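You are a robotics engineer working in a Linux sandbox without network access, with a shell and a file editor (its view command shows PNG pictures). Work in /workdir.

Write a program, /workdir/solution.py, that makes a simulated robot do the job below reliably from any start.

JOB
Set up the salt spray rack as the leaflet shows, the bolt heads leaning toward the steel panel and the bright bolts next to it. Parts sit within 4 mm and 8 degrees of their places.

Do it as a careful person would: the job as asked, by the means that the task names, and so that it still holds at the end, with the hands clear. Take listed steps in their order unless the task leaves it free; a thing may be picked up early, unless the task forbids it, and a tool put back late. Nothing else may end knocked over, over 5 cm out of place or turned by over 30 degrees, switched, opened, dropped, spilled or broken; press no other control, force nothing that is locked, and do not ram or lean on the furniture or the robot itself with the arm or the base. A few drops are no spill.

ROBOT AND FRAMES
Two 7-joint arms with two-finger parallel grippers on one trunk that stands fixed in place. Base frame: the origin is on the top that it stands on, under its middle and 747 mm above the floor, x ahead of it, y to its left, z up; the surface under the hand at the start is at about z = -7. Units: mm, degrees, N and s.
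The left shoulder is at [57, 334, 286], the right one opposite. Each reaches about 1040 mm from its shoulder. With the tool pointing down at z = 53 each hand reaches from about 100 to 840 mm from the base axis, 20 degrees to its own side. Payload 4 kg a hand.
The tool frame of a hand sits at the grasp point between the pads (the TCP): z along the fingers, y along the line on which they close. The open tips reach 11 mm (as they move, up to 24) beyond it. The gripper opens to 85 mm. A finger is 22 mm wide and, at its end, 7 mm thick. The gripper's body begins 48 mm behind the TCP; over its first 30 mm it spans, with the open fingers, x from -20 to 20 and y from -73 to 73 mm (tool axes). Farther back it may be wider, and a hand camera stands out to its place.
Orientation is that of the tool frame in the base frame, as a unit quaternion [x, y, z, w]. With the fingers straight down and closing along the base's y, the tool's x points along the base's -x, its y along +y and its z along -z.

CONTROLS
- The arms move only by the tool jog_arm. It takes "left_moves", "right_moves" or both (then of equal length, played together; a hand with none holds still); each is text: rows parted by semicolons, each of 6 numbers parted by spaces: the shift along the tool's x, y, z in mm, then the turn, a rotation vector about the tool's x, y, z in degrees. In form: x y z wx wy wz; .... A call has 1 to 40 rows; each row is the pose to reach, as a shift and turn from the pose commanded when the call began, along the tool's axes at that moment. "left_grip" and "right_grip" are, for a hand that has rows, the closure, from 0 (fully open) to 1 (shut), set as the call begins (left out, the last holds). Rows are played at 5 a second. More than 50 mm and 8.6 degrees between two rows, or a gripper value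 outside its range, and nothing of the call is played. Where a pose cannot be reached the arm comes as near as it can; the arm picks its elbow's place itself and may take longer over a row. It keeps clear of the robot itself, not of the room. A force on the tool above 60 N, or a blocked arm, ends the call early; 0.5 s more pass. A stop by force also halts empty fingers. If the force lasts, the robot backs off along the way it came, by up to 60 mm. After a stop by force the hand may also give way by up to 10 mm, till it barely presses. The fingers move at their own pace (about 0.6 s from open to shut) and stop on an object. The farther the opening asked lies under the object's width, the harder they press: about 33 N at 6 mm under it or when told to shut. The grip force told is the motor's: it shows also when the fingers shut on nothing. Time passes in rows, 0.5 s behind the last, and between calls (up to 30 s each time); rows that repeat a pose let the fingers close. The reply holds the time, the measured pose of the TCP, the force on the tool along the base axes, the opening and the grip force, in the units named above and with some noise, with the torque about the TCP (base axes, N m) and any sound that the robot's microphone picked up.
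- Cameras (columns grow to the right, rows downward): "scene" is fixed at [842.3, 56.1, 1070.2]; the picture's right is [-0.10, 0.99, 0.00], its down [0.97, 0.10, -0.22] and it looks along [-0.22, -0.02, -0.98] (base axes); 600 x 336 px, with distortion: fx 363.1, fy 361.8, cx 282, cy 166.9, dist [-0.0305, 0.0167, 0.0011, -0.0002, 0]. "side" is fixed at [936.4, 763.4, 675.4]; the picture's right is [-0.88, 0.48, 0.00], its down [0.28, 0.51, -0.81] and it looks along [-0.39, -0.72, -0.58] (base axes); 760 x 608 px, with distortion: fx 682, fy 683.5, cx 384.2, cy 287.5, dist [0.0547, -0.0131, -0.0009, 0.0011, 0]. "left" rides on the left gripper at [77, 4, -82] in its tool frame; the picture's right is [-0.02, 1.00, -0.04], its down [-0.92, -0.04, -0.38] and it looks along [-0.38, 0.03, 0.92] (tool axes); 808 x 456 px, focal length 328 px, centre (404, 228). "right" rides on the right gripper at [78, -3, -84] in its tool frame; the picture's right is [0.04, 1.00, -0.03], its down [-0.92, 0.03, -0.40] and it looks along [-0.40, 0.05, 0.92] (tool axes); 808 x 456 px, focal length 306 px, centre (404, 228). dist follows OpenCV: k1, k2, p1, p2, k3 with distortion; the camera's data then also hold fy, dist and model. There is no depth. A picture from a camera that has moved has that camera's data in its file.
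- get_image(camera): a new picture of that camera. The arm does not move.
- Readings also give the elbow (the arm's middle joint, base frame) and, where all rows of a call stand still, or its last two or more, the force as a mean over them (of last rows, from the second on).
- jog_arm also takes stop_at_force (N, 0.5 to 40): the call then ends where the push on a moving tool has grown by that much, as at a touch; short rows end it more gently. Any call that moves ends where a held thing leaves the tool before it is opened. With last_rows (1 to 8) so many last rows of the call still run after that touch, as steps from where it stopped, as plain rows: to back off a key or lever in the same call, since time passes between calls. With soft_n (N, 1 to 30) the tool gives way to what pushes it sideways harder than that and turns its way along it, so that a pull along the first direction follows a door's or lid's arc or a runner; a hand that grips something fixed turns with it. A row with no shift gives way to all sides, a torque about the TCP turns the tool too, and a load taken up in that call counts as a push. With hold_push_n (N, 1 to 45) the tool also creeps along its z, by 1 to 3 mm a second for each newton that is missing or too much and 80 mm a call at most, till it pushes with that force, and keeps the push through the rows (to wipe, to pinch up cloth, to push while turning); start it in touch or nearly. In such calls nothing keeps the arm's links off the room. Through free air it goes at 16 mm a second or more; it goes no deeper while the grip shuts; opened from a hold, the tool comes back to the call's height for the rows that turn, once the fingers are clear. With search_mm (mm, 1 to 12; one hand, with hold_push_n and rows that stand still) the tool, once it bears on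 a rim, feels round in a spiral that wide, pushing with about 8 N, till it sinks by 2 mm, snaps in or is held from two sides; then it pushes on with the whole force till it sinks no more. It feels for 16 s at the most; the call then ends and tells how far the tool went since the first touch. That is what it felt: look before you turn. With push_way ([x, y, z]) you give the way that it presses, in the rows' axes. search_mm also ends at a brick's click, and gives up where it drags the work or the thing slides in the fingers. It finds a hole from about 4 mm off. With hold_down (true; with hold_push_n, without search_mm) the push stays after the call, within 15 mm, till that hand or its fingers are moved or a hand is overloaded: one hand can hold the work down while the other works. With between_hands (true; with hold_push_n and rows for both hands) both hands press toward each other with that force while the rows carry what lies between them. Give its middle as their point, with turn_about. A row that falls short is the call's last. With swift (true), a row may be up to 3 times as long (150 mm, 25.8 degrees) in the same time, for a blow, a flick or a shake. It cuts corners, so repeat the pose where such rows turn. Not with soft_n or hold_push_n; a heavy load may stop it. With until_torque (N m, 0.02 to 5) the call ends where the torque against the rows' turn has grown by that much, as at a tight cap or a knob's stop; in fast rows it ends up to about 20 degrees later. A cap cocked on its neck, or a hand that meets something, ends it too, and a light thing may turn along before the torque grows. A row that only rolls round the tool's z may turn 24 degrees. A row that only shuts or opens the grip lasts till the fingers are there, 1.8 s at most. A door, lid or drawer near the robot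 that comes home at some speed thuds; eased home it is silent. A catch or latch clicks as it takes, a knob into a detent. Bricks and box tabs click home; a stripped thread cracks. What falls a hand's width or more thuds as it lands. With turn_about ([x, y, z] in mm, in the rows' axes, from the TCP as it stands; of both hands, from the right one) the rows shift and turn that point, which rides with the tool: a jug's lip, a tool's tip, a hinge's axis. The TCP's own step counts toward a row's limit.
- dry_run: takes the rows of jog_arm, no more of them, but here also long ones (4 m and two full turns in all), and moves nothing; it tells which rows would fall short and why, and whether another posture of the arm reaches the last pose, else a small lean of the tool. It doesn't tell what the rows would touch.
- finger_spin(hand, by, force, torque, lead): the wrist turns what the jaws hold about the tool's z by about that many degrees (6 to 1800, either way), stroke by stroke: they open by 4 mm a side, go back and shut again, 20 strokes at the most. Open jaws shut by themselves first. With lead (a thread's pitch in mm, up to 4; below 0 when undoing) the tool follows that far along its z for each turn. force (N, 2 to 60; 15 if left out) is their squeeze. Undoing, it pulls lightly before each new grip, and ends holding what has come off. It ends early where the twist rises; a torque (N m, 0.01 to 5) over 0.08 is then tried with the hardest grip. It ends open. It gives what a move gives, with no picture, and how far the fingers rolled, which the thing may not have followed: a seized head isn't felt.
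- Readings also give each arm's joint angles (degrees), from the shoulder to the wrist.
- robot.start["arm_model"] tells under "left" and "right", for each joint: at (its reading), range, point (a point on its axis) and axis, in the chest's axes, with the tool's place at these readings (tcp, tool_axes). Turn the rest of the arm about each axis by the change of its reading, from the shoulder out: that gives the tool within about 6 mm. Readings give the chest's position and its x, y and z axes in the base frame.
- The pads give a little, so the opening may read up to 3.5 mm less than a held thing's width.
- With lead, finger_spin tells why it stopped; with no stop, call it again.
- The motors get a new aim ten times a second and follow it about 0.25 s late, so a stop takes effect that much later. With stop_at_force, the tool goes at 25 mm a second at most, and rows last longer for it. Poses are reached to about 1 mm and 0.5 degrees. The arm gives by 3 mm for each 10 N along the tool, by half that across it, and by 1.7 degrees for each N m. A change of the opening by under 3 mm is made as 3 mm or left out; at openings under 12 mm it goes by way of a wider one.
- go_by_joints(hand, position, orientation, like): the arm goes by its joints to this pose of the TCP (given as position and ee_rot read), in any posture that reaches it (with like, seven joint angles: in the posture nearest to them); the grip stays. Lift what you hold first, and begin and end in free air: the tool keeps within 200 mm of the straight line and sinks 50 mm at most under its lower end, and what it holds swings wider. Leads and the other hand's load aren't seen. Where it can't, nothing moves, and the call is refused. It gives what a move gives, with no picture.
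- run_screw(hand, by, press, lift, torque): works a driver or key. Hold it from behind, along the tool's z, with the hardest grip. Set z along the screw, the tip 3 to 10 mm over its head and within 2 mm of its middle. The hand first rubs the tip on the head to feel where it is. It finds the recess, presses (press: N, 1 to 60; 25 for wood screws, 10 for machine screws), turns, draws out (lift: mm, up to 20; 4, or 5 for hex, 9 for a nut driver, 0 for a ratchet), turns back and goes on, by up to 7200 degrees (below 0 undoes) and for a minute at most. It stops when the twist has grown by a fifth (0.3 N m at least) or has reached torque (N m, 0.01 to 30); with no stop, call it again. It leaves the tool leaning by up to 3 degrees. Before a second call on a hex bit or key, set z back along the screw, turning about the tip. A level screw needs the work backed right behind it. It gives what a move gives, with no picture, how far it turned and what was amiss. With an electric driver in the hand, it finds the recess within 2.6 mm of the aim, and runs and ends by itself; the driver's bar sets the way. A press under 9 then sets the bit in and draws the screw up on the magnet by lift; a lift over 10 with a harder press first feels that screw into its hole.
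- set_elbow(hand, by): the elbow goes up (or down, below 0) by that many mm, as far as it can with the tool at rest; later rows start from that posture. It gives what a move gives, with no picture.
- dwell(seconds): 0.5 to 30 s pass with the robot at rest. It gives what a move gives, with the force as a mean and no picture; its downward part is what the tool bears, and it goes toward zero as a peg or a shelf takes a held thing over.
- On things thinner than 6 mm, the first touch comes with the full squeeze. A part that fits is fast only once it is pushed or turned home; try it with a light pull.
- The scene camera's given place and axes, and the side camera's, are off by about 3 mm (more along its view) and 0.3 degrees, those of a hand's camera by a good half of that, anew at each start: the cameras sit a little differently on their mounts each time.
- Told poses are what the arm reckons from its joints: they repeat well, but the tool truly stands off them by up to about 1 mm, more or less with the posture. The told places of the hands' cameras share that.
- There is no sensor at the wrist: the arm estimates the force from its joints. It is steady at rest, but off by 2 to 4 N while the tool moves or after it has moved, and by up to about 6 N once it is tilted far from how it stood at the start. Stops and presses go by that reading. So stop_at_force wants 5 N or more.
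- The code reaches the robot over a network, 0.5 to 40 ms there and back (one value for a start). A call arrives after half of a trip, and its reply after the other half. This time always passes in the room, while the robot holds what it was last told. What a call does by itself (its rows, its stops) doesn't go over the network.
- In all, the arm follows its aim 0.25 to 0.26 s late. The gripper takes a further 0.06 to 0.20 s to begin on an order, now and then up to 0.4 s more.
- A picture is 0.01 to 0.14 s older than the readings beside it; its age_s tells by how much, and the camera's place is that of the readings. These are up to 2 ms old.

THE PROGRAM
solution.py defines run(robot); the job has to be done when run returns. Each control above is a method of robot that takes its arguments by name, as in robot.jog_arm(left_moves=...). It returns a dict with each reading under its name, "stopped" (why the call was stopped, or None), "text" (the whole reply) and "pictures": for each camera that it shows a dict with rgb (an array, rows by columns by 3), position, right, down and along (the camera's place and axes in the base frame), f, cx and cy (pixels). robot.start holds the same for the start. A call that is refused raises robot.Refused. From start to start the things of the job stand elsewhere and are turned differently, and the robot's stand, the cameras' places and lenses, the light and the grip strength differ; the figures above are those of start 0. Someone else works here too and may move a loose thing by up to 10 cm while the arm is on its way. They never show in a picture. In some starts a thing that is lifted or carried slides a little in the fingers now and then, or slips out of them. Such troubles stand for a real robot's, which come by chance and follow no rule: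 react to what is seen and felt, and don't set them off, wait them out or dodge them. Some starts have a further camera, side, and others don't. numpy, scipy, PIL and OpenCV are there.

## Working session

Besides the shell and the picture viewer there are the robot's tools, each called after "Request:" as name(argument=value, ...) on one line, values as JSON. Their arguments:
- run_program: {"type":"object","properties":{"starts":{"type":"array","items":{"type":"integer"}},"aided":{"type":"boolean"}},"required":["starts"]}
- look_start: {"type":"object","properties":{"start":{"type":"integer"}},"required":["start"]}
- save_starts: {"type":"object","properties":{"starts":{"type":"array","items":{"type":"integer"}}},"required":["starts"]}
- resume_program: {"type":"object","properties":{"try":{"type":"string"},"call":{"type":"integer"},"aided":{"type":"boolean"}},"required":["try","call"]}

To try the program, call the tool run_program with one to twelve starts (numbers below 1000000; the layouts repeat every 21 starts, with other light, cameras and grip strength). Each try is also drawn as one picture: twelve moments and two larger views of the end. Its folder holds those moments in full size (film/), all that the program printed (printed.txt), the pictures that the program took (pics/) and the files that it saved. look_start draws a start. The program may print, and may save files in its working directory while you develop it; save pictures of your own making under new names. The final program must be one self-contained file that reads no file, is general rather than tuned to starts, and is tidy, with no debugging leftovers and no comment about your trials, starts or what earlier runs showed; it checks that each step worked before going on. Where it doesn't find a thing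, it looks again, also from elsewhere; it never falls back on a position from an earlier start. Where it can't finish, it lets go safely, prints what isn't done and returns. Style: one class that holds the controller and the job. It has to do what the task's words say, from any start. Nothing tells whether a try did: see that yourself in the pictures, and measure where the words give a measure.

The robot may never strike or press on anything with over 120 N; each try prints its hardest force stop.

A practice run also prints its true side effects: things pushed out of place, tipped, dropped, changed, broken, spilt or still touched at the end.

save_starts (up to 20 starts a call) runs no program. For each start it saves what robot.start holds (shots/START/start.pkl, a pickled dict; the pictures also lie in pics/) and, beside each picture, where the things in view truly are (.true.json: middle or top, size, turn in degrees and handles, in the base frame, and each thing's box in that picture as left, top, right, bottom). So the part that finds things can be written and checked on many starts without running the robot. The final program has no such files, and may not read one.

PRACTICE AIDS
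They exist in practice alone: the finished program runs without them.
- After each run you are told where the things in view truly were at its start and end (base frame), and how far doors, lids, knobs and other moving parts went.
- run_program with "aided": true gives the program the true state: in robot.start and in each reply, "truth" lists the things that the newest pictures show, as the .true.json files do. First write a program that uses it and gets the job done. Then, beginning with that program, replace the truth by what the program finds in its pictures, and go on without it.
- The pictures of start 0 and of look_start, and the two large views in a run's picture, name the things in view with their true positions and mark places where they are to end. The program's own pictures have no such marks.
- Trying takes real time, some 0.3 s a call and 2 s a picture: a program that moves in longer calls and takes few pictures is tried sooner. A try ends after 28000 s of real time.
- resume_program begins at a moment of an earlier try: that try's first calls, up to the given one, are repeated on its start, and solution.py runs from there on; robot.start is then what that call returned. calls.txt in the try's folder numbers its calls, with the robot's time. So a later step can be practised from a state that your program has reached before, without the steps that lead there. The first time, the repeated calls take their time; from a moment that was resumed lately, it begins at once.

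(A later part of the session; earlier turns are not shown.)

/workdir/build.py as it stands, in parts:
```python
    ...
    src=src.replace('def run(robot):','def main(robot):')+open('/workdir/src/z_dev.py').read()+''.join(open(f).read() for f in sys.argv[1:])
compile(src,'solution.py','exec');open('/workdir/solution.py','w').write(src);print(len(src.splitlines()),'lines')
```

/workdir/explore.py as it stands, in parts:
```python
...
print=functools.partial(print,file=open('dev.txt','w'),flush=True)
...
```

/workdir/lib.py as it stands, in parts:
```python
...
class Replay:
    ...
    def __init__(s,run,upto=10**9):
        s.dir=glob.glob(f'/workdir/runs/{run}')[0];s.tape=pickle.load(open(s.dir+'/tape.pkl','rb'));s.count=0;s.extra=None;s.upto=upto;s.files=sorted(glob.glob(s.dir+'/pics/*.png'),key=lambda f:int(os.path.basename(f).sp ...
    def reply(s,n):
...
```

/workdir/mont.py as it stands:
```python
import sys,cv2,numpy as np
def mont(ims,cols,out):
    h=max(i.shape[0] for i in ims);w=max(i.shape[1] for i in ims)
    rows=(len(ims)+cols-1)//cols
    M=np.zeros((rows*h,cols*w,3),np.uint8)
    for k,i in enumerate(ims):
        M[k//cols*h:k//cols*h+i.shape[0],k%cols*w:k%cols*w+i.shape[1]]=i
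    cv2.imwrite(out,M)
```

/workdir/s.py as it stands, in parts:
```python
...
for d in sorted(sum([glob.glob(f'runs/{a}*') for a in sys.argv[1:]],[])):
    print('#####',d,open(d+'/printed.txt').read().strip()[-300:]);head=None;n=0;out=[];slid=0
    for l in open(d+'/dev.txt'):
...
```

Request:
run_program(starts=[231,234,241,243,214,219])

```text
start 231: the program ran to its end; ended at 594 s after 343 calls; force stops 0; side effects: none; picture: runs/034_start231/film.png
truly, at the start (base frame, mm): notched side plate middle [463.0, -125.0, 45.0], turned 88.0 degrees; sloping specimen bar middle [612.0, -42.0, 17.0], turned -88.0 degrees; bright specimen bolt middle [598.0, -266.0, 28.0], turned 88.0 degrees; bright specimen bolt middle [679.0, 358.0, 25.0], turned 25.0 degrees; bright specimen bolt middle [616.0, 330.0, 28.0], turned 157.0 degrees; fog measuring tube middle [555.0, -146.0, 47.0], turned -85.0 degrees; fog funnel middle [406.0, -262.0, 50.0], turned 164.0 degrees; notched side plate middle [475.0, 276.0, 45.0], turned 88.0 degrees; sloping specimen bar middle [630.0, 178.0, 17.0], turned 88.0 degrees; black specimen bolt middle [601.0, -187.0, 28.0], turned -80.0 degrees; black specimen bolt middle [580.0, -239.0, 25.0], turned -98.0 degrees; black specimen bolt middle [577.0, 439.0, 25.0], turned 133.0 degrees; fog measuring tube middle [474.0, 326.0, 47.0], turned -116.0 degrees; fog funnel middle [363.0, 392.0, 21.0], turned 118.0 degrees; steel reference panel middle [568.0, 264.0, 42.0], turned 88.0 degrees; spray rack base middle [491.0, 75.0, 20.0], turned 88.0 degrees
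truly, at the end (base frame, mm): notched side plate middle [471.0, -4.0, 46.0], turned 88.0 degrees; sloping specimen bar middle [446.0, 77.0, 78.0], turned 88.0 degrees; bright specimen bolt middle [496.0, 30.0, 68.0], turned 146.0 degrees; bright specimen bolt middle [498.0, 74.0, 68.0], turned 88.0 degrees; bright specimen bolt middle [499.0, 119.0, 68.0], turned -150.0 degrees; fog measuring tube middle [470.0, -43.0, 51.0], turned 83.0 degrees; fog funnel middle [470.0, -43.0, 132.0], turned -175.0 degrees; notched side plate middle [476.0, 155.0, 46.0], turned 88.0 degrees; sloping specimen bar middle [501.0, 74.0, 78.0], turned 88.0 degrees; black specimen bolt middle [442.0, 77.0, 68.0], turned -33.0 degrees; black specimen bolt middle [441.0, 32.0, 68.0], turned -34.0 degrees; black specimen bolt middle [444.0, 122.0, 68.0], turned -150.0 degrees; fog measuring tube middle [477.0, 193.0, 51.0], turned 152.0 degrees; fog funnel middle [478.0, 193.0, 132.0], turned 179.0 degrees; steel reference panel middle [546.0, 72.0, 59.0], turned 88.0 degrees; orange cloth middle [324.0, 649.0, 11.0], its own corners [[228.0, 572.0, 14.0], [277.0, 661.0, -3.0], [417.0, 678.0, -6.0], [293.0, 609.0, 35.0]], 23% lying open

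start 234: the program ran to its end; ended at 662 s after 375 calls; force stops 0; side effects: none; picture: runs/034_start234/film.png
truly, at the start (base frame, mm): notched side plate middle [456.0, -118.0, 48.0], turned 92.0 degrees; sloping specimen bar middle [628.0, -16.0, 20.0], turned -85.0 degrees; bright specimen bolt middle [582.0, -256.0, 29.0], turned -7.0 degrees; bright specimen bolt middle [607.0, 403.0, 29.0], turned 11.0 degrees; bright specimen bolt middle [569.0, -160.0, 29.0], turned -175.0 degrees; fog measuring tube middle [534.0, -173.0, 51.0], turned 78.0 degrees; fog funnel middle [415.0, -241.0, 54.0], turned -90.0 degrees; notched side plate middle [444.0, 292.0, 48.0], turned 92.0 degrees; sloping specimen bar middle [598.0, 208.0, 18.0], turned -79.0 degrees; black specimen bolt middle [585.0, 356.0, 32.0], turned -67.0 degrees; black specimen bolt middle [667.0, 388.0, 21.0], turned -129.0 degrees; black specimen bolt middle [602.0, -214.0, 32.0], turned 123.0 degrees; fog measuring tube middle [375.0, 464.0, 51.0], turned 168.0 degrees; fog funnel middle [441.0, 522.0, 47.0], turned -170.0 degrees; steel reference panel middle [541.0, 285.0, 46.0], turned 92.0 degrees; salt spray rack leaflet middle [198.0, 45.0, 129.0], turned 103.0 degrees
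truly, at the end (base frame, mm): notched side plate middle [457.0, 5.0, 49.0], turned 92.0 degrees; sloping specimen bar middle [483.0, 87.0, 83.0], turned 92.0 degrees; bright specimen bolt middle [481.0, 41.0, 72.0], turned 33.0 degrees; bright specimen bolt middle [479.0, 133.0, 72.0], turned 91.0 degrees; bright specimen bolt middle [480.0, 87.0, 72.0], turned 91.0 degrees; fog measuring tube middle [459.0, -34.0, 55.0], turned -104.0 degrees; fog funnel middle [459.0, -34.0, 138.0], turned -93.0 degrees; notched side plate middle [453.0, 168.0, 49.0], turned 92.0 degrees; sloping specimen bar middle [427.0, 85.0, 83.0], turned 92.0 degrees; black specimen bolt middle [422.0, 131.0, 72.0], turned -31.0 degrees; black specimen bolt middle [425.0, 40.0, 72.0], turned -30.0 degrees; black specimen bolt middle [424.0, 85.0, 72.0], turned -146.0 degrees; fog measuring tube middle [452.0, 208.0, 55.0], turned 68.0 degrees; fog funnel middle [452.0, 208.0, 138.0], turned 126.0 degrees; steel reference panel middle [529.0, 89.0, 63.0], turned 92.0 degrees; orange cloth middle [274.0, 651.0, 13.0], its own corners [[182.0, 568.0, 16.0], [226.0, 660.0, -1.0], [365.0, 685.0, -3.0], [245.0, 609.0, 38.0]], 23% lying open

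start 241: the program ran to its end; ended at 655 s after 352 calls; force stops 0; side effects: none; picture: runs/034_start241/film.png
truly, at the start (base frame, mm): notched side plate middle [434.0, -133.0, 51.0], turned 93.0 degrees; sloping specimen bar middle [655.0, -9.0, 9.0], turned 93.0 degrees; bright specimen bolt middle [519.0, 317.0, 31.0], turned -53.0 degrees; bright specimen bolt middle [507.0, 416.0, 31.0], turned 168.0 degrees; bright specimen bolt middle [600.0, -171.0, 31.0], turned 101.0 degrees; fog measuring tube middle [540.0, -143.0, 54.0], turned -117.0 degrees; fog funnel middle [420.0, -286.0, 57.0], turned -28.0 degrees; notched side plate middle [415.0, 276.0, 51.0], turned 93.0 degrees; sloping specimen bar middle [581.0, 188.0, 22.0], turned 93.0 degrees; black specimen bolt middle [582.0, -226.0, 34.0], turned -31.0 degrees; black specimen bolt middle [606.0, 409.0, 31.0], turned 110.0 degrees; black specimen bolt middle [566.0, -317.0, 31.0], turned 130.0 degrees; fog measuring tube middle [273.0, 379.0, 13.0], turned -88.0 degrees; fog funnel middle [421.0, 455.0, 57.0], turned -14.0 degrees; steel reference panel middle [511.0, 271.0, 48.0], turned 93.0 degrees; salt spray rack leaflet middle [187.0, -18.0, 131.0], turned 95.0 degrees
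truly, at the end (base frame, mm): notched side plate middle [433.0, -10.0, 52.0], turned 93.0 degrees; sloping specimen bar middle [457.0, 72.0, 85.0], turned 93.0 degrees; bright specimen bolt middle [452.0, 117.0, 74.0], turned -87.0 degrees; bright specimen bolt middle [456.0, 26.0, 74.0], turned -145.0 degrees; bright specimen bolt middle [454.0, 71.0, 74.0], turned 151.0 degrees; fog measuring tube middle [423.0, 192.0, 57.0], turned 41.0 degrees; fog funnel middle [436.0, -49.0, 140.0], turned -14.0 degrees; notched side plate middle [425.0, 152.0, 52.0], turned 93.0 degrees; sloping specimen bar middle [401.0, 69.0, 85.0], turned 93.0 degrees; black specimen bolt middle [398.0, 69.0, 74.0], turned 35.0 degrees; black specimen bolt middle [396.0, 115.0, 74.0], turned 151.0 degrees; black specimen bolt middle [400.0, 24.0, 74.0], turned -145.0 degrees; fog measuring tube middle [435.0, -49.0, 57.0], turned -118.0 degrees; fog funnel middle [424.0, 192.0, 140.0], turned -74.0 degrees; steel reference panel middle [504.0, 75.0, 65.0], turned 93.0 degrees; orange cloth middle [238.0, 632.0, 16.0], its own corners [[147.0, 548.0, 19.0], [189.0, 640.0, 2.0], [328.0, 668.0, -1.0], [210.0, 590.0, 40.0]], 23% lying open

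start 243: the program ran to its end; ended at 537 s after 317 calls; force stops 0; side effects: none; picture: runs/034_start243/film.png
truly, at the start (base frame, mm): notched side plate middle [544.0, -260.0, 43.0], turned 130.0 degrees; sloping specimen bar middle [649.0, -26.0, 0.0], turned 130.0 degrees; bright specimen bolt middle [700.0, -260.0, 23.0], turned 128.0 degrees; bright specimen bolt middle [328.0, 206.0, 26.0], turned -14.0 degrees; bright specimen bolt middle [714.0, -185.0, 23.0], turned -121.0 degrees; fog measuring tube middle [616.0, -177.0, 45.0], turned 137.0 degrees; fog funnel middle [656.0, -326.0, 48.0], turned -24.0 degrees; notched side plate middle [286.0, 42.0, 43.0], turned 130.0 degrees; sloping specimen bar middle [465.0, 74.0, 15.0], turned 130.0 degrees; black specimen bolt middle [354.0, 176.0, 26.0], turned 1.0 degrees; black specimen bolt middle [756.0, -324.0, 23.0], turned 125.0 degrees; black specimen bolt middle [253.0, 246.0, 23.0], turned 84.0 degrees; fog measuring tube middle [160.0, 288.0, 38.0], turned 159.0 degrees; fog funnel middle [160.0, 144.0, 48.0], turned -104.0 degrees; steel reference panel middle [363.0, 96.0, 40.0], turned 130.0 degrees; salt spray rack leaflet middle [254.0, -270.0, 124.0], turned 130.0 degrees
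truly, at the end (base frame, mm): notched side plate middle [469.0, -166.0, 44.0], turned 130.0 degrees; sloping specimen bar middle [439.0, -87.0, 76.0], turned 130.0 degrees; bright specimen bolt middle [465.0, -123.0, 65.0], turned 130.0 degrees; bright specimen bolt middle [408.0, -56.0, 65.0], turned 9.0 degrees; bright specimen bolt middle [437.0, -89.0, 65.0], turned -49.0 degrees; fog measuring tube middle [342.0, -17.0, 49.0], turned 147.0 degrees; fog funnel middle [494.0, -196.0, 129.0], turned -10.0 degrees; notched side plate middle [367.0, -46.0, 44.0], turned 130.0 degrees; sloping specimen bar middle [397.0, -124.0, 76.0], turned 130.0 degrees; black specimen bolt middle [366.0, -93.0, 65.0], turned 72.0 degrees; black specimen bolt middle [424.0, -161.0, 66.0], turned -172.0 degrees; black specimen bolt middle [395.0, -126.0, 65.0], turned 130.0 degrees; fog measuring tube middle [494.0, -195.0, 49.0], turned 143.0 degrees; fog funnel middle [341.0, -17.0, 129.0], turned 162.0 degrees; steel reference panel middle [473.0, -58.0, 57.0], turned 130.0 degrees; salt spray rack leaflet middle [254.0, -270.0, 124.0], turned 130.0 degrees

start 214: the program ran to its end; ended at 651 s after 366 calls; force stops 0; side effects: none; picture: runs/034_start214/film.png
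truly, at the start (base frame, mm): notched side plate middle [456.0, -107.0, 45.0], turned 95.0 degrees; sloping specimen bar middle [689.0, -63.0, 2.0], turned -84.0 degrees; bright specimen bolt middle [581.0, -208.0, 25.0], turned 132.0 degrees; bright specimen bolt middle [549.0, 496.0, 25.0], turned 101.0 degrees; bright specimen bolt middle [608.0, -156.0, 28.0], turned -147.0 degrees; fog measuring tube middle [539.0, -159.0, 48.0], turned 103.0 degrees; fog funnel middle [541.0, -266.0, 51.0], turned 100.0 degrees; notched side plate middle [420.0, 312.0, 45.0], turned 95.0 degrees; sloping specimen bar middle [595.0, 229.0, 16.0], turned 95.0 degrees; black specimen bolt middle [562.0, 386.0, 28.0], turned 95.0 degrees; black specimen bolt middle [611.0, -198.0, 28.0], turned -177.0 degrees; black specimen bolt middle [575.0, 552.0, 17.0], turned 35.0 degrees; fog measuring tube middle [535.0, 597.0, 40.0], turned 169.0 degrees; fog funnel middle [380.0, 432.0, 51.0], turned 17.0 degrees; steel reference panel middle [520.0, 311.0, 42.0], turned 95.0 degrees; salt spray rack leaflet middle [219.0, -30.0, 124.0], turned 99.0 degrees
truly, at the end (base frame, mm): notched side plate middle [450.0, 20.0, 46.0], turned 95.0 degrees; sloping specimen bar middle [472.0, 105.0, 80.0], turned 95.0 degrees; bright specimen bolt middle [469.0, 105.0, 69.0], turned -86.0 degrees; bright specimen bolt middle [473.0, 58.0, 69.0], turned 152.0 degrees; bright specimen bolt middle [465.0, 152.0, 69.0], turned 151.0 degrees; fog measuring tube middle [454.0, -21.0, 52.0], turned 119.0 degrees; fog funnel middle [454.0, -21.0, 137.0], turned 115.0 degrees; notched side plate middle [436.0, 186.0, 46.0], turned 95.0 degrees; sloping specimen bar middle [413.0, 100.0, 80.0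], turned 95.0 degrees; black specimen bolt middle [406.0, 146.0, 69.0], turned 153.0 degrees; black specimen bolt middle [410.0, 100.0, 69.0], turned 154.0 degrees; black specimen bolt middle [414.0, 52.0, 69.0], turned 94.0 degrees; fog measuring tube middle [433.0, 227.0, 52.0], turned 151.0 degrees; fog funnel middle [433.0, 226.0, 137.0], turned -32.0 degrees; steel reference panel middle [520.0, 110.0, 60.0], turned 95.0 degrees; orange cloth middle [233.0, 657.0, 8.0], its own corners [[146.0, 569.0, 12.0], [185.0, 663.0, -6.0], [322.0, 696.0, -8.0], [207.0, 613.0, 33.0]], 23% lying open

start 219: the program ran to its end; ended at 700 s after 383 calls; force stops 0; side effects: none; picture: runs/034_start219/film.png
truly, at the start (base frame, mm): notched side plate middle [549.0, -205.0, 44.0], turned 131.0 degrees; sloping specimen bar middle [607.0, -31.0, 17.0], turned 131.0 degrees; bright specimen bolt middle [752.0, -243.0, 25.0], turned 124.0 degrees; bright specimen bolt middle [349.0, 298.0, 25.0], turned -87.0 degrees; bright specimen bolt middle [718.0, -187.0, 28.0], turned -40.0 degrees; fog measuring tube middle [641.0, -198.0, 47.0], turned -160.0 degrees; fog funnel middle [635.0, -340.0, 50.0], turned -86.0 degrees; notched side plate middle [288.0, 97.0, 44.0], turned 131.0 degrees; sloping specimen bar middle [468.0, 130.0, 17.0], turned 131.0 degrees; black specimen bolt middle [681.0, -120.0, 25.0], turned 97.0 degrees; black specimen bolt middle [329.0, 262.0, 28.0], turned 105.0 degrees; black specimen bolt middle [226.0, 369.0, 18.0], turned 103.0 degrees; fog measuring tube middle [268.0, 171.0, 47.0], turned 49.0 degrees; fog funnel middle [159.0, 224.0, 50.0], turned -100.0 degrees; steel reference panel middle [365.0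, 151.0, 42.0], turned 131.0 degrees; spray rack base middle [435.0, -39.0, 20.0], turned 131.0 degrees
truly, at the end (base frame, mm): notched side plate middle [474.0, -110.0, 45.0], turned 131.0 degrees; sloping specimen bar middle [443.0, -32.0, 78.0], turned 131.0 degrees; bright specimen bolt middle [469.0, -68.0, 67.0], turned 130.0 degrees; bright specimen bolt middle [411.0, 0.0, 67.0], turned -49.0 degrees; bright specimen bolt middle [440.0, -34.0, 67.0], turned 9.0 degrees; fog measuring tube middle [499.0, -140.0, 51.0], turned -160.0 degrees; fog funnel middle [500.0, -140.0, 132.0], turned -72.0 degrees; notched side plate middle [370.0, 9.0, 45.0], turned 131.0 degrees; sloping specimen bar middle [401.0, -69.0, 78.0], turned 131.0 degrees; black specimen bolt middle [398.0, -71.0, 67.0], turned 131.0 degrees; black specimen bolt middle [369.0, -37.0, 67.0], turned 130.0 degrees; black specimen bolt middle [428.0, -105.0, 67.0], turned 73.0 degrees; fog measuring tube middle [345.0, 39.0, 51.0], turned 38.0 degrees; fog funnel middle [345.0, 39.0, 132.0], turned 157.0 degrees; steel reference panel middle [476.0, -3.0, 58.0], turned 131.0 degrees; salt spray rack leaflet middle [206.0, -202.0, 126.0], turned 142.0 degrees
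```

```bash
cd /workdir && cat > t66.py <<'E'
import glob,os,cv2,numpy as np
from mont import mont
ims=[]
for d in sorted(glob.glob('runs/03[34]_*')):
    F=sorted(glob.glob(d+'/pics/*.png'),key=lambda f:int(os.path.basename(f).split('_')[0]))
    print(d[5:],'same file',open(d+'/solution.py').read()==open('solution.py').read(),'printed',repr(open(d+'/printed.txt').read()) if os.path.exists(d+'/printed.txt') else '','searches at',[os.path.basename(f)[:3] for f in F if 'scene' in f][1:],'last',os.path.basename(F[-1]))
    H=[f for f in F if 'left' in os.path.basename(f) or 'right' in os.path.basename(f)]
    im=cv2.imread(H[-2])[:400,140:668].copy();cv2.putText(im,d[-3:],(4,20),0,.7,(0,255,255),2);ims.append(im)
mont(ims,4,'v/end12.png')
# true end middles: plates(-,+), bars(back,front), black x3, bright x3, panel, tubes(-,+), funnels(-,+)
D={244:"522 -126 45 407 -10 45 443 -88 79 484 -47 79 474 -122 68 441 -90 68 409 -57 68 514 -82 68 482 -50 68 450 -17 68 516 -15 59 550 -154 51 378 18 51 550 -154 134 378 19 134",
225:"298 -28 51 401 92 51 328 51 83 370 14 83 297 19 73 326 53 73 355 86 73 338 -18 73 368 16 73 397 50 73 404 -16 64 273 -57 56 426 121 56 273 -57 137 427 122 137",
228:"415 8 53 408 177 53 381 92 88 441 93 88 380 44 77 378 92 77 376 139 77 439 45 77 438 93 77 436 140 77 489 96 67 417 -33 59 407 218 59 417 -33 145 406 219 145",
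229:"441 19 47 422 181 47 403 98 81 459 104 81 405 51 70 400 97 70 394 143 70 462 58 70 456 104 70 451 150 70 506 109 61 446 -21 53 417 222 53 446 -21 137 417 221 137",
230:"489 -95 50 374 26 50 410 -54 84 453 -15 84 440 -91 73 408 -56 73 375 -22 73 483 -51 73 451 -17 73 418 17 73 487 19 64 517 -125 56 346 56 56 517 -125 141 346 56 141",
221:"477 -26 49 491 134 49 456 56 82 511 51 82 449 12 71 453 56 71 457 101 71 504 7 71 508 52 71 512 97 71 556 48 62 473 -65 55 494 173 55 473 -65 137 494 173 137",
231:"471 -4 46 476 155 46 446 77 78 501 74 78 441 32 68 442 77 68 444 122 68 496 30 68 498 74 68 499 119 68 546 72 59 470 -43 51 477 193 51 470 -43 132 478 193 132",
234:"457 5 49 453 168 49 427 85 83 483 87 83 425 40 72 424 85 72 422 131 72 481 41 72 480 87 72 479 133 72 529 89 63 459 -34 55 452 208 55 459 -34 138 452 208 138",
241:"433 -10 52 425 152 52 401 69 85 457 72 85 400 24 74 398 69 74 396 115 74 456 26 74 454 71 74 452 117 74 504 75 65 435 -49 57 423 192 57 436 -49 140 424 192 140",
243:"469 -166 44 367 -46 44 397 -124 76 439 -87 76 424 -161 66 395 -126 65 366 -93 65 465 -123 65 437 -89 65 408 -56 65 473 -58 57 494 -195 49 342 -17 49 494 -196 129 341 -17 129",
214:"450 20 46 436 186 46 413 100 80 472 105 80 414 52 69 410 100 69 406 146 69 473 58 69 469 105 69 465 152 69 520 110 60 454 -21 52 433 227 52 454 -21 137 433 226 137",
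219:"474 -110 45 370 9 45 401 -69 78 443 -32 78 428 -105 67 398 -71 67 369 -37 67 469 -68 67 440 -34 67 411 0 67 476 -3 58 499 -140 51 345 39 51 500 -140 132 345 39 132"}
s20,c20=np.sin(np.radians(20)),np.cos(np.radians(20))
N=np.array([(0,-85,48),(0,85,48),(-30,0,82.8),(30,0,82.8)]+[(x-11.7*s20,y,82.8-11.7*c20) for x in (-30,30) for y in (-48,0,48)]+[(94.9-48.5*s20,0,17.8+48.5*c20),(0,-127,53.8),(0,127,53.8),(0,-127,141.1),(0,127,141.1)])
for k,t in D.items():
    P=np.array(t.split(),float).reshape(-1,3);a=N[:,0]+1j*N[:,1];b=P[:,0]+1j*P[:,1];a=a-a.mean();b=b-b.mean();m=(a.conj()@b)/(a.conj()@a)
    dz=P[:,2]-abs(m)*N[:,2];e=np.hypot(abs(b-m*a),dz-dz[:2].mean());print(k,'worst mm',e.max().round(1),end='; ')
E
python3 t66.py
```

```text
033_start221 same file True printed '' searches at ['169'] last 466_right.png
033_start225 same file True printed '' searches at ['124', '156'] last 430_right.png
033_start228 same file True printed '' searches at [] last 409_left.png
033_start229 same file True printed '' searches at [] last 384_left.png
033_start230 same file True printed '' searches at ['364'] last 421_left.png
033_start244 same file True printed '' searches at ['341'] last 447_left.png
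034_start214 same file True printed '' searches at [] last 406_left.png
034_start219 same file True printed '' searches at ['175', '203', '268'] last 423_right.png
034_start231 same file True printed '' searches at [] last 383_right.png
034_start234 same file True printed '' searches at ['095'] last 418_left.png
034_start241 same file True printed '' searches at [] last 393_left.png
034_start243 same file True printed '' searches at [] last 355_right.png
244 worst mm 1.5; 225 worst mm 1.5; 228 worst mm 1.3; 229 worst mm 1.3; 230 worst mm 1.3; 221 worst mm 1.8; 231 worst mm 1.6; 234 worst mm 1.3; 241 worst mm 1.7; 243 worst mm 1.7; 214 worst mm 1.3; 219 worst mm 1.7; 
```

View /workdir/v/end12.png

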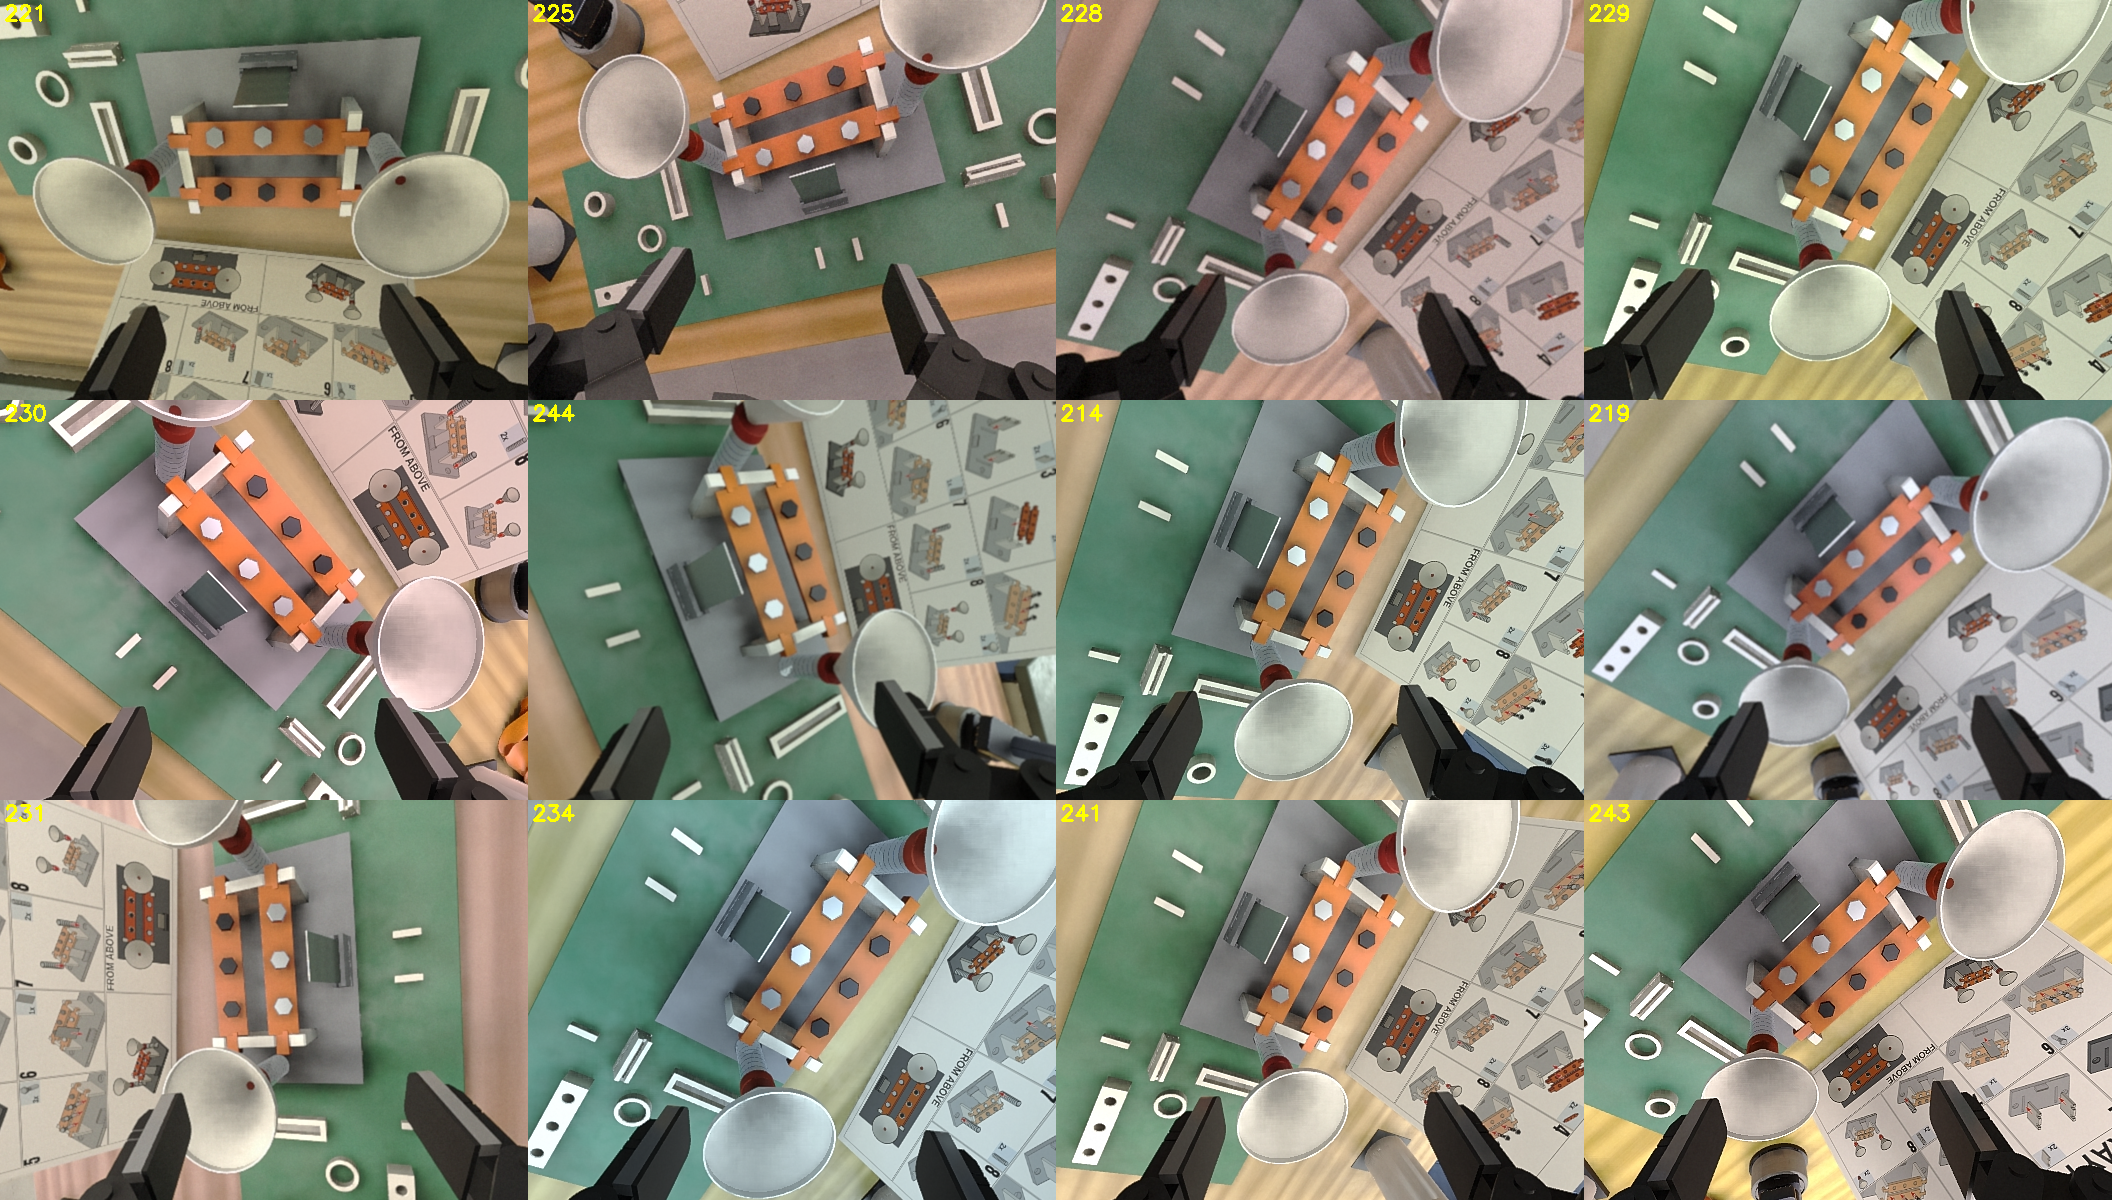

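```bash
cd /workdir && wc -l solution.py && cat pm.py && ls -d */ | head -30 && ls -d */03[34]* 2>/dev/null
```

```text
1977 solution.py
# pm.py RUN scale cols n n n...: montage of a run's pictures
import sys,glob,cv2
from mont import mont
ims=[]
for n in sys.argv[4:]:
    f=glob.glob(f'runs/{sys.argv[1]}/pics/{int(n):03d}_*.png')[0];im=cv2.imread(f);k=float(sys.argv[2])*min(808/im.shape[1],456/im.shape[0])
    im=cv2.resize(im,None,fx=k,fy=k,interpolation=cv2.INTER_AREA);cv2.putText(im,f.split('/')[-1][:-4],(4,16),0,.55,(0,255,255),2);ims.append(im)
mont(ims,int(sys.argv[3]),'v/a.png')
old/
pics/
runs/
shots/
src/
src_ctx2/
src_ctx3/
src_ctx4/
src_ctx5/
src_ctx6/
src_ctx7/
src_ctx8/
start0/
v/
runs/033_start221
runs/033_start225
runs/033_start228
runs/033_start229
runs/033_start230
runs/033_start244
runs/034_start214
runs/034_start219
runs/034_start231
runs/034_start234
runs/034_start241
runs/034_start243
```

```bash
cd /workdir && for r in 033_start221 033_start225 033_start230 033_start244 034_start219 034_start234; do echo "=== $r"; ls runs/$r; cat runs/$r/printed.txt | head -20; done; head -c 1500 runs/033_start221/calls.txt
```

```text
=== 033_start221
calls.txt
film
film.png
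pics
printed.txt
solution.py
=== 033_start225
calls.txt
film
film.png
pics
printed.txt
solution.py
=== 033_start230
calls.txt
film
film.png
pics
printed.txt
solution.py
=== 033_start244
calls.txt
film
film.png
pics
printed.txt
solution.py
=== 034_start219
calls.txt
film
film.png
pics
printed.txt
solution.py
=== 034_start234
calls.txt
film
film.png
pics
printed.txt
solution.py
1 4.9 s jog_arm
2 7.2 s set_elbow
3 10.7 s jog_arm
4 17.9 s go_by_joints
5 21.6 s jog_arm
6 21.6 s get_image
7 24.3 s jog_arm
8 24.3 s get_image
9 27.5 s jog_arm
10 27.5 s get_image
11 29.9 s jog_arm
12 29.9 s get_image
13 32.6 s jog_arm
14 32.6 s get_image
15 35.3 s jog_arm
16 39.1 s jog_arm
17 39.1 s get_image
18 41.5 s jog_arm
19 41.5 s get_image
20 45.4 s jog_arm
21 45.4 s get_image
22 48.0 s jog_arm
23 48.0 s get_image
24 51.9 s jog_arm
25 51.9 s get_image
26 77.2 s jog_arm
27 81.2 s jog_arm
28 81.2 s get_image
29 82.6 s jog_arm
30 82.6 s get_image
31 83.4 s jog_arm
32 85.3 s jog_arm
33 86.8 s jog_arm
34 89.1 s jog_arm
35 91.8 s jog_arm
36 91.8 s get_image
37 93.3 s jog_arm
38 93.3 s get_image
39 94.3 s jog_arm
40 97.0 s jog_arm
41 97.0 s get_image
42 98.6 s jog_arm
43 100.3 s jog_arm
44 100.4 s get_image
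45 104.6 s jog_arm
46 104.6 s get_image
47 106.0 s jog_arm
48 106.0 s get_image
49 106.8 s jog_arm
50 108.7 s jog_arm
51 110.0 s jog_arm
52 112.3 s jog_arm
53 114.3 s jog_arm
54 114.3 s get_image
55 115.8 s jog_arm
56 115.8 s get_image
57 116.8 s jog_arm
58 119.5 s jog_arm
59 119.5 s get_image
60 120.9 s jog_arm
61 122.6 s jog_arm
62 122.7 s get_image
63 138.8 s jog_arm
64 138.8 s get_image
65 140.2 s jog_arm
66 140.2 s get_image
67 141.0 s jog_arm
68 142.9 s jog_arm
69 144.4 s jog_arm
70 146.7 s jog_arm
71 149.9 s jog_arm
72 149.9 s get_image
73 151.6 s jog_arm
74 151.6 s get_image
75 159.2 s jog_arm
76 161.7 s jog_arm
77 161.7 s get_image
78 163.4 s jog_arm
79 165.1 s
```

```bash
cd /workdir && python3 pm.py 033_start221 0.5 4 158 159 160 161 162 163 164 165 166 167 168 169 && cp v/a.png v/q221.png && python3 pm.py 033_start225 0.5 4 117 118 119 120 121 122 123 124 149 150 151 152 153 154 155 156 && cp v/a.png v/q225.png && python3 pm.py 033_start230 0.5 4 357 358 359 360 361 362 363 364 && cp v/a.png v/q230.png && python3 pm.py 033_start244 0.5 4 334 335 336 337 338 339 340 341 && cp v/a.png v/q244.png && python3 pm.py 034_start219 0.5 4 168 169 170 171 172 173 174 175 196 197 198 199 200 201 202 203 261 262 263 264 265 266 267 268 && cp v/a.png v/q219.png && python3 pm.py 034_start234 0.5 4 88 89 90 91 92 93 94 95 && cp v/a.png v/q234.png; ls v/q*.png
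```

```text
Traceback (most recent call last):
  File "/workdir/pm.py", line 6, in <module>
    f=glob.glob(f'runs/{sys.argv[1]}/pics/{int(n):03d}_*.png')[0];im=cv2.imread(f);k=float(sys.argv[2])*min(808/im.shape[1],456/im.shape[0])
      ~~~~~~~~~~~~~~~~~~~~~~~~~~~~~~~~~~~~~~~~~~~~~~~~~~~~~~~~^^^
IndexError: list index out of range
ls: cannot access 'v/q*.png': No such file or directory
```

```bash
cd /workdir && cat > v/_q.py <<'E'
import glob,subprocess,shutil
ev={'033_start221':[169],'033_start225':[124,156],'033_start230':[364],'033_start244':[341],'034_start219':[175,203,268],'034_start234':[95]}
import cv2,numpy as np
rows=[]
for r,ns in ev.items():
    fs=sorted(glob.glob(f'runs/{r}/pics/*.png'),key=lambda f:int(f.split('/')[-1].split('_')[0]))
    num=[int(f.split('/')[-1].split('_')[0]) for f in fs]
    for n in ns:
        i=num.index(n); sel=fs[i-3:i+1]
        print(r,[f.split('/')[-1] for f in sel])
        ims=[]
        for f in sel:
            im=cv2.resize(cv2.imread(f),(484,273),interpolation=cv2.INTER_AREA)
            cv2.putText(im,r[-3:]+' '+f.split('/')[-1][:-4],(4,16),0,.55,(0,255,255),2);ims.append(im)
        rows.append(np.hstack(ims))
cv2.imwrite('v/qa.png',np.vstack(rows[:5]));cv2.imwrite('v/qb.png',np.vstack(rows[5:]))
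E
python3 v/_q.py; cmp solution.py runs/034_start219/solution.py && cmp solution.py runs/033_start221/solution.py && echo same
```

```text
033_start221 ['163_left.png', '165_right.png', '168_right.png', '169_scene.png']
033_start225 ['112_right.png', '121_right.png', '123_right.png', '124_scene.png']
033_start225 ['149_right.png', '152_right.png', '155_right.png', '156_scene.png']
033_start230 ['358_right.png', '361_right.png', '363_right.png', '364_scene.png']
033_start244 ['336_right.png', '338_right.png', '340_right.png', '341_scene.png']
034_start219 ['165_right.png', '170_right.png', '174_left.png', '175_scene.png']
034_start219 ['193_right.png', '198_right.png', '202_left.png', '203_scene.png']
034_start219 ['262_right.png', '265_right.png', '267_right.png', '268_scene.png']
034_start234 ['083_left.png', '091_left.png', '094_left.png', '095_scene.png']
same
```

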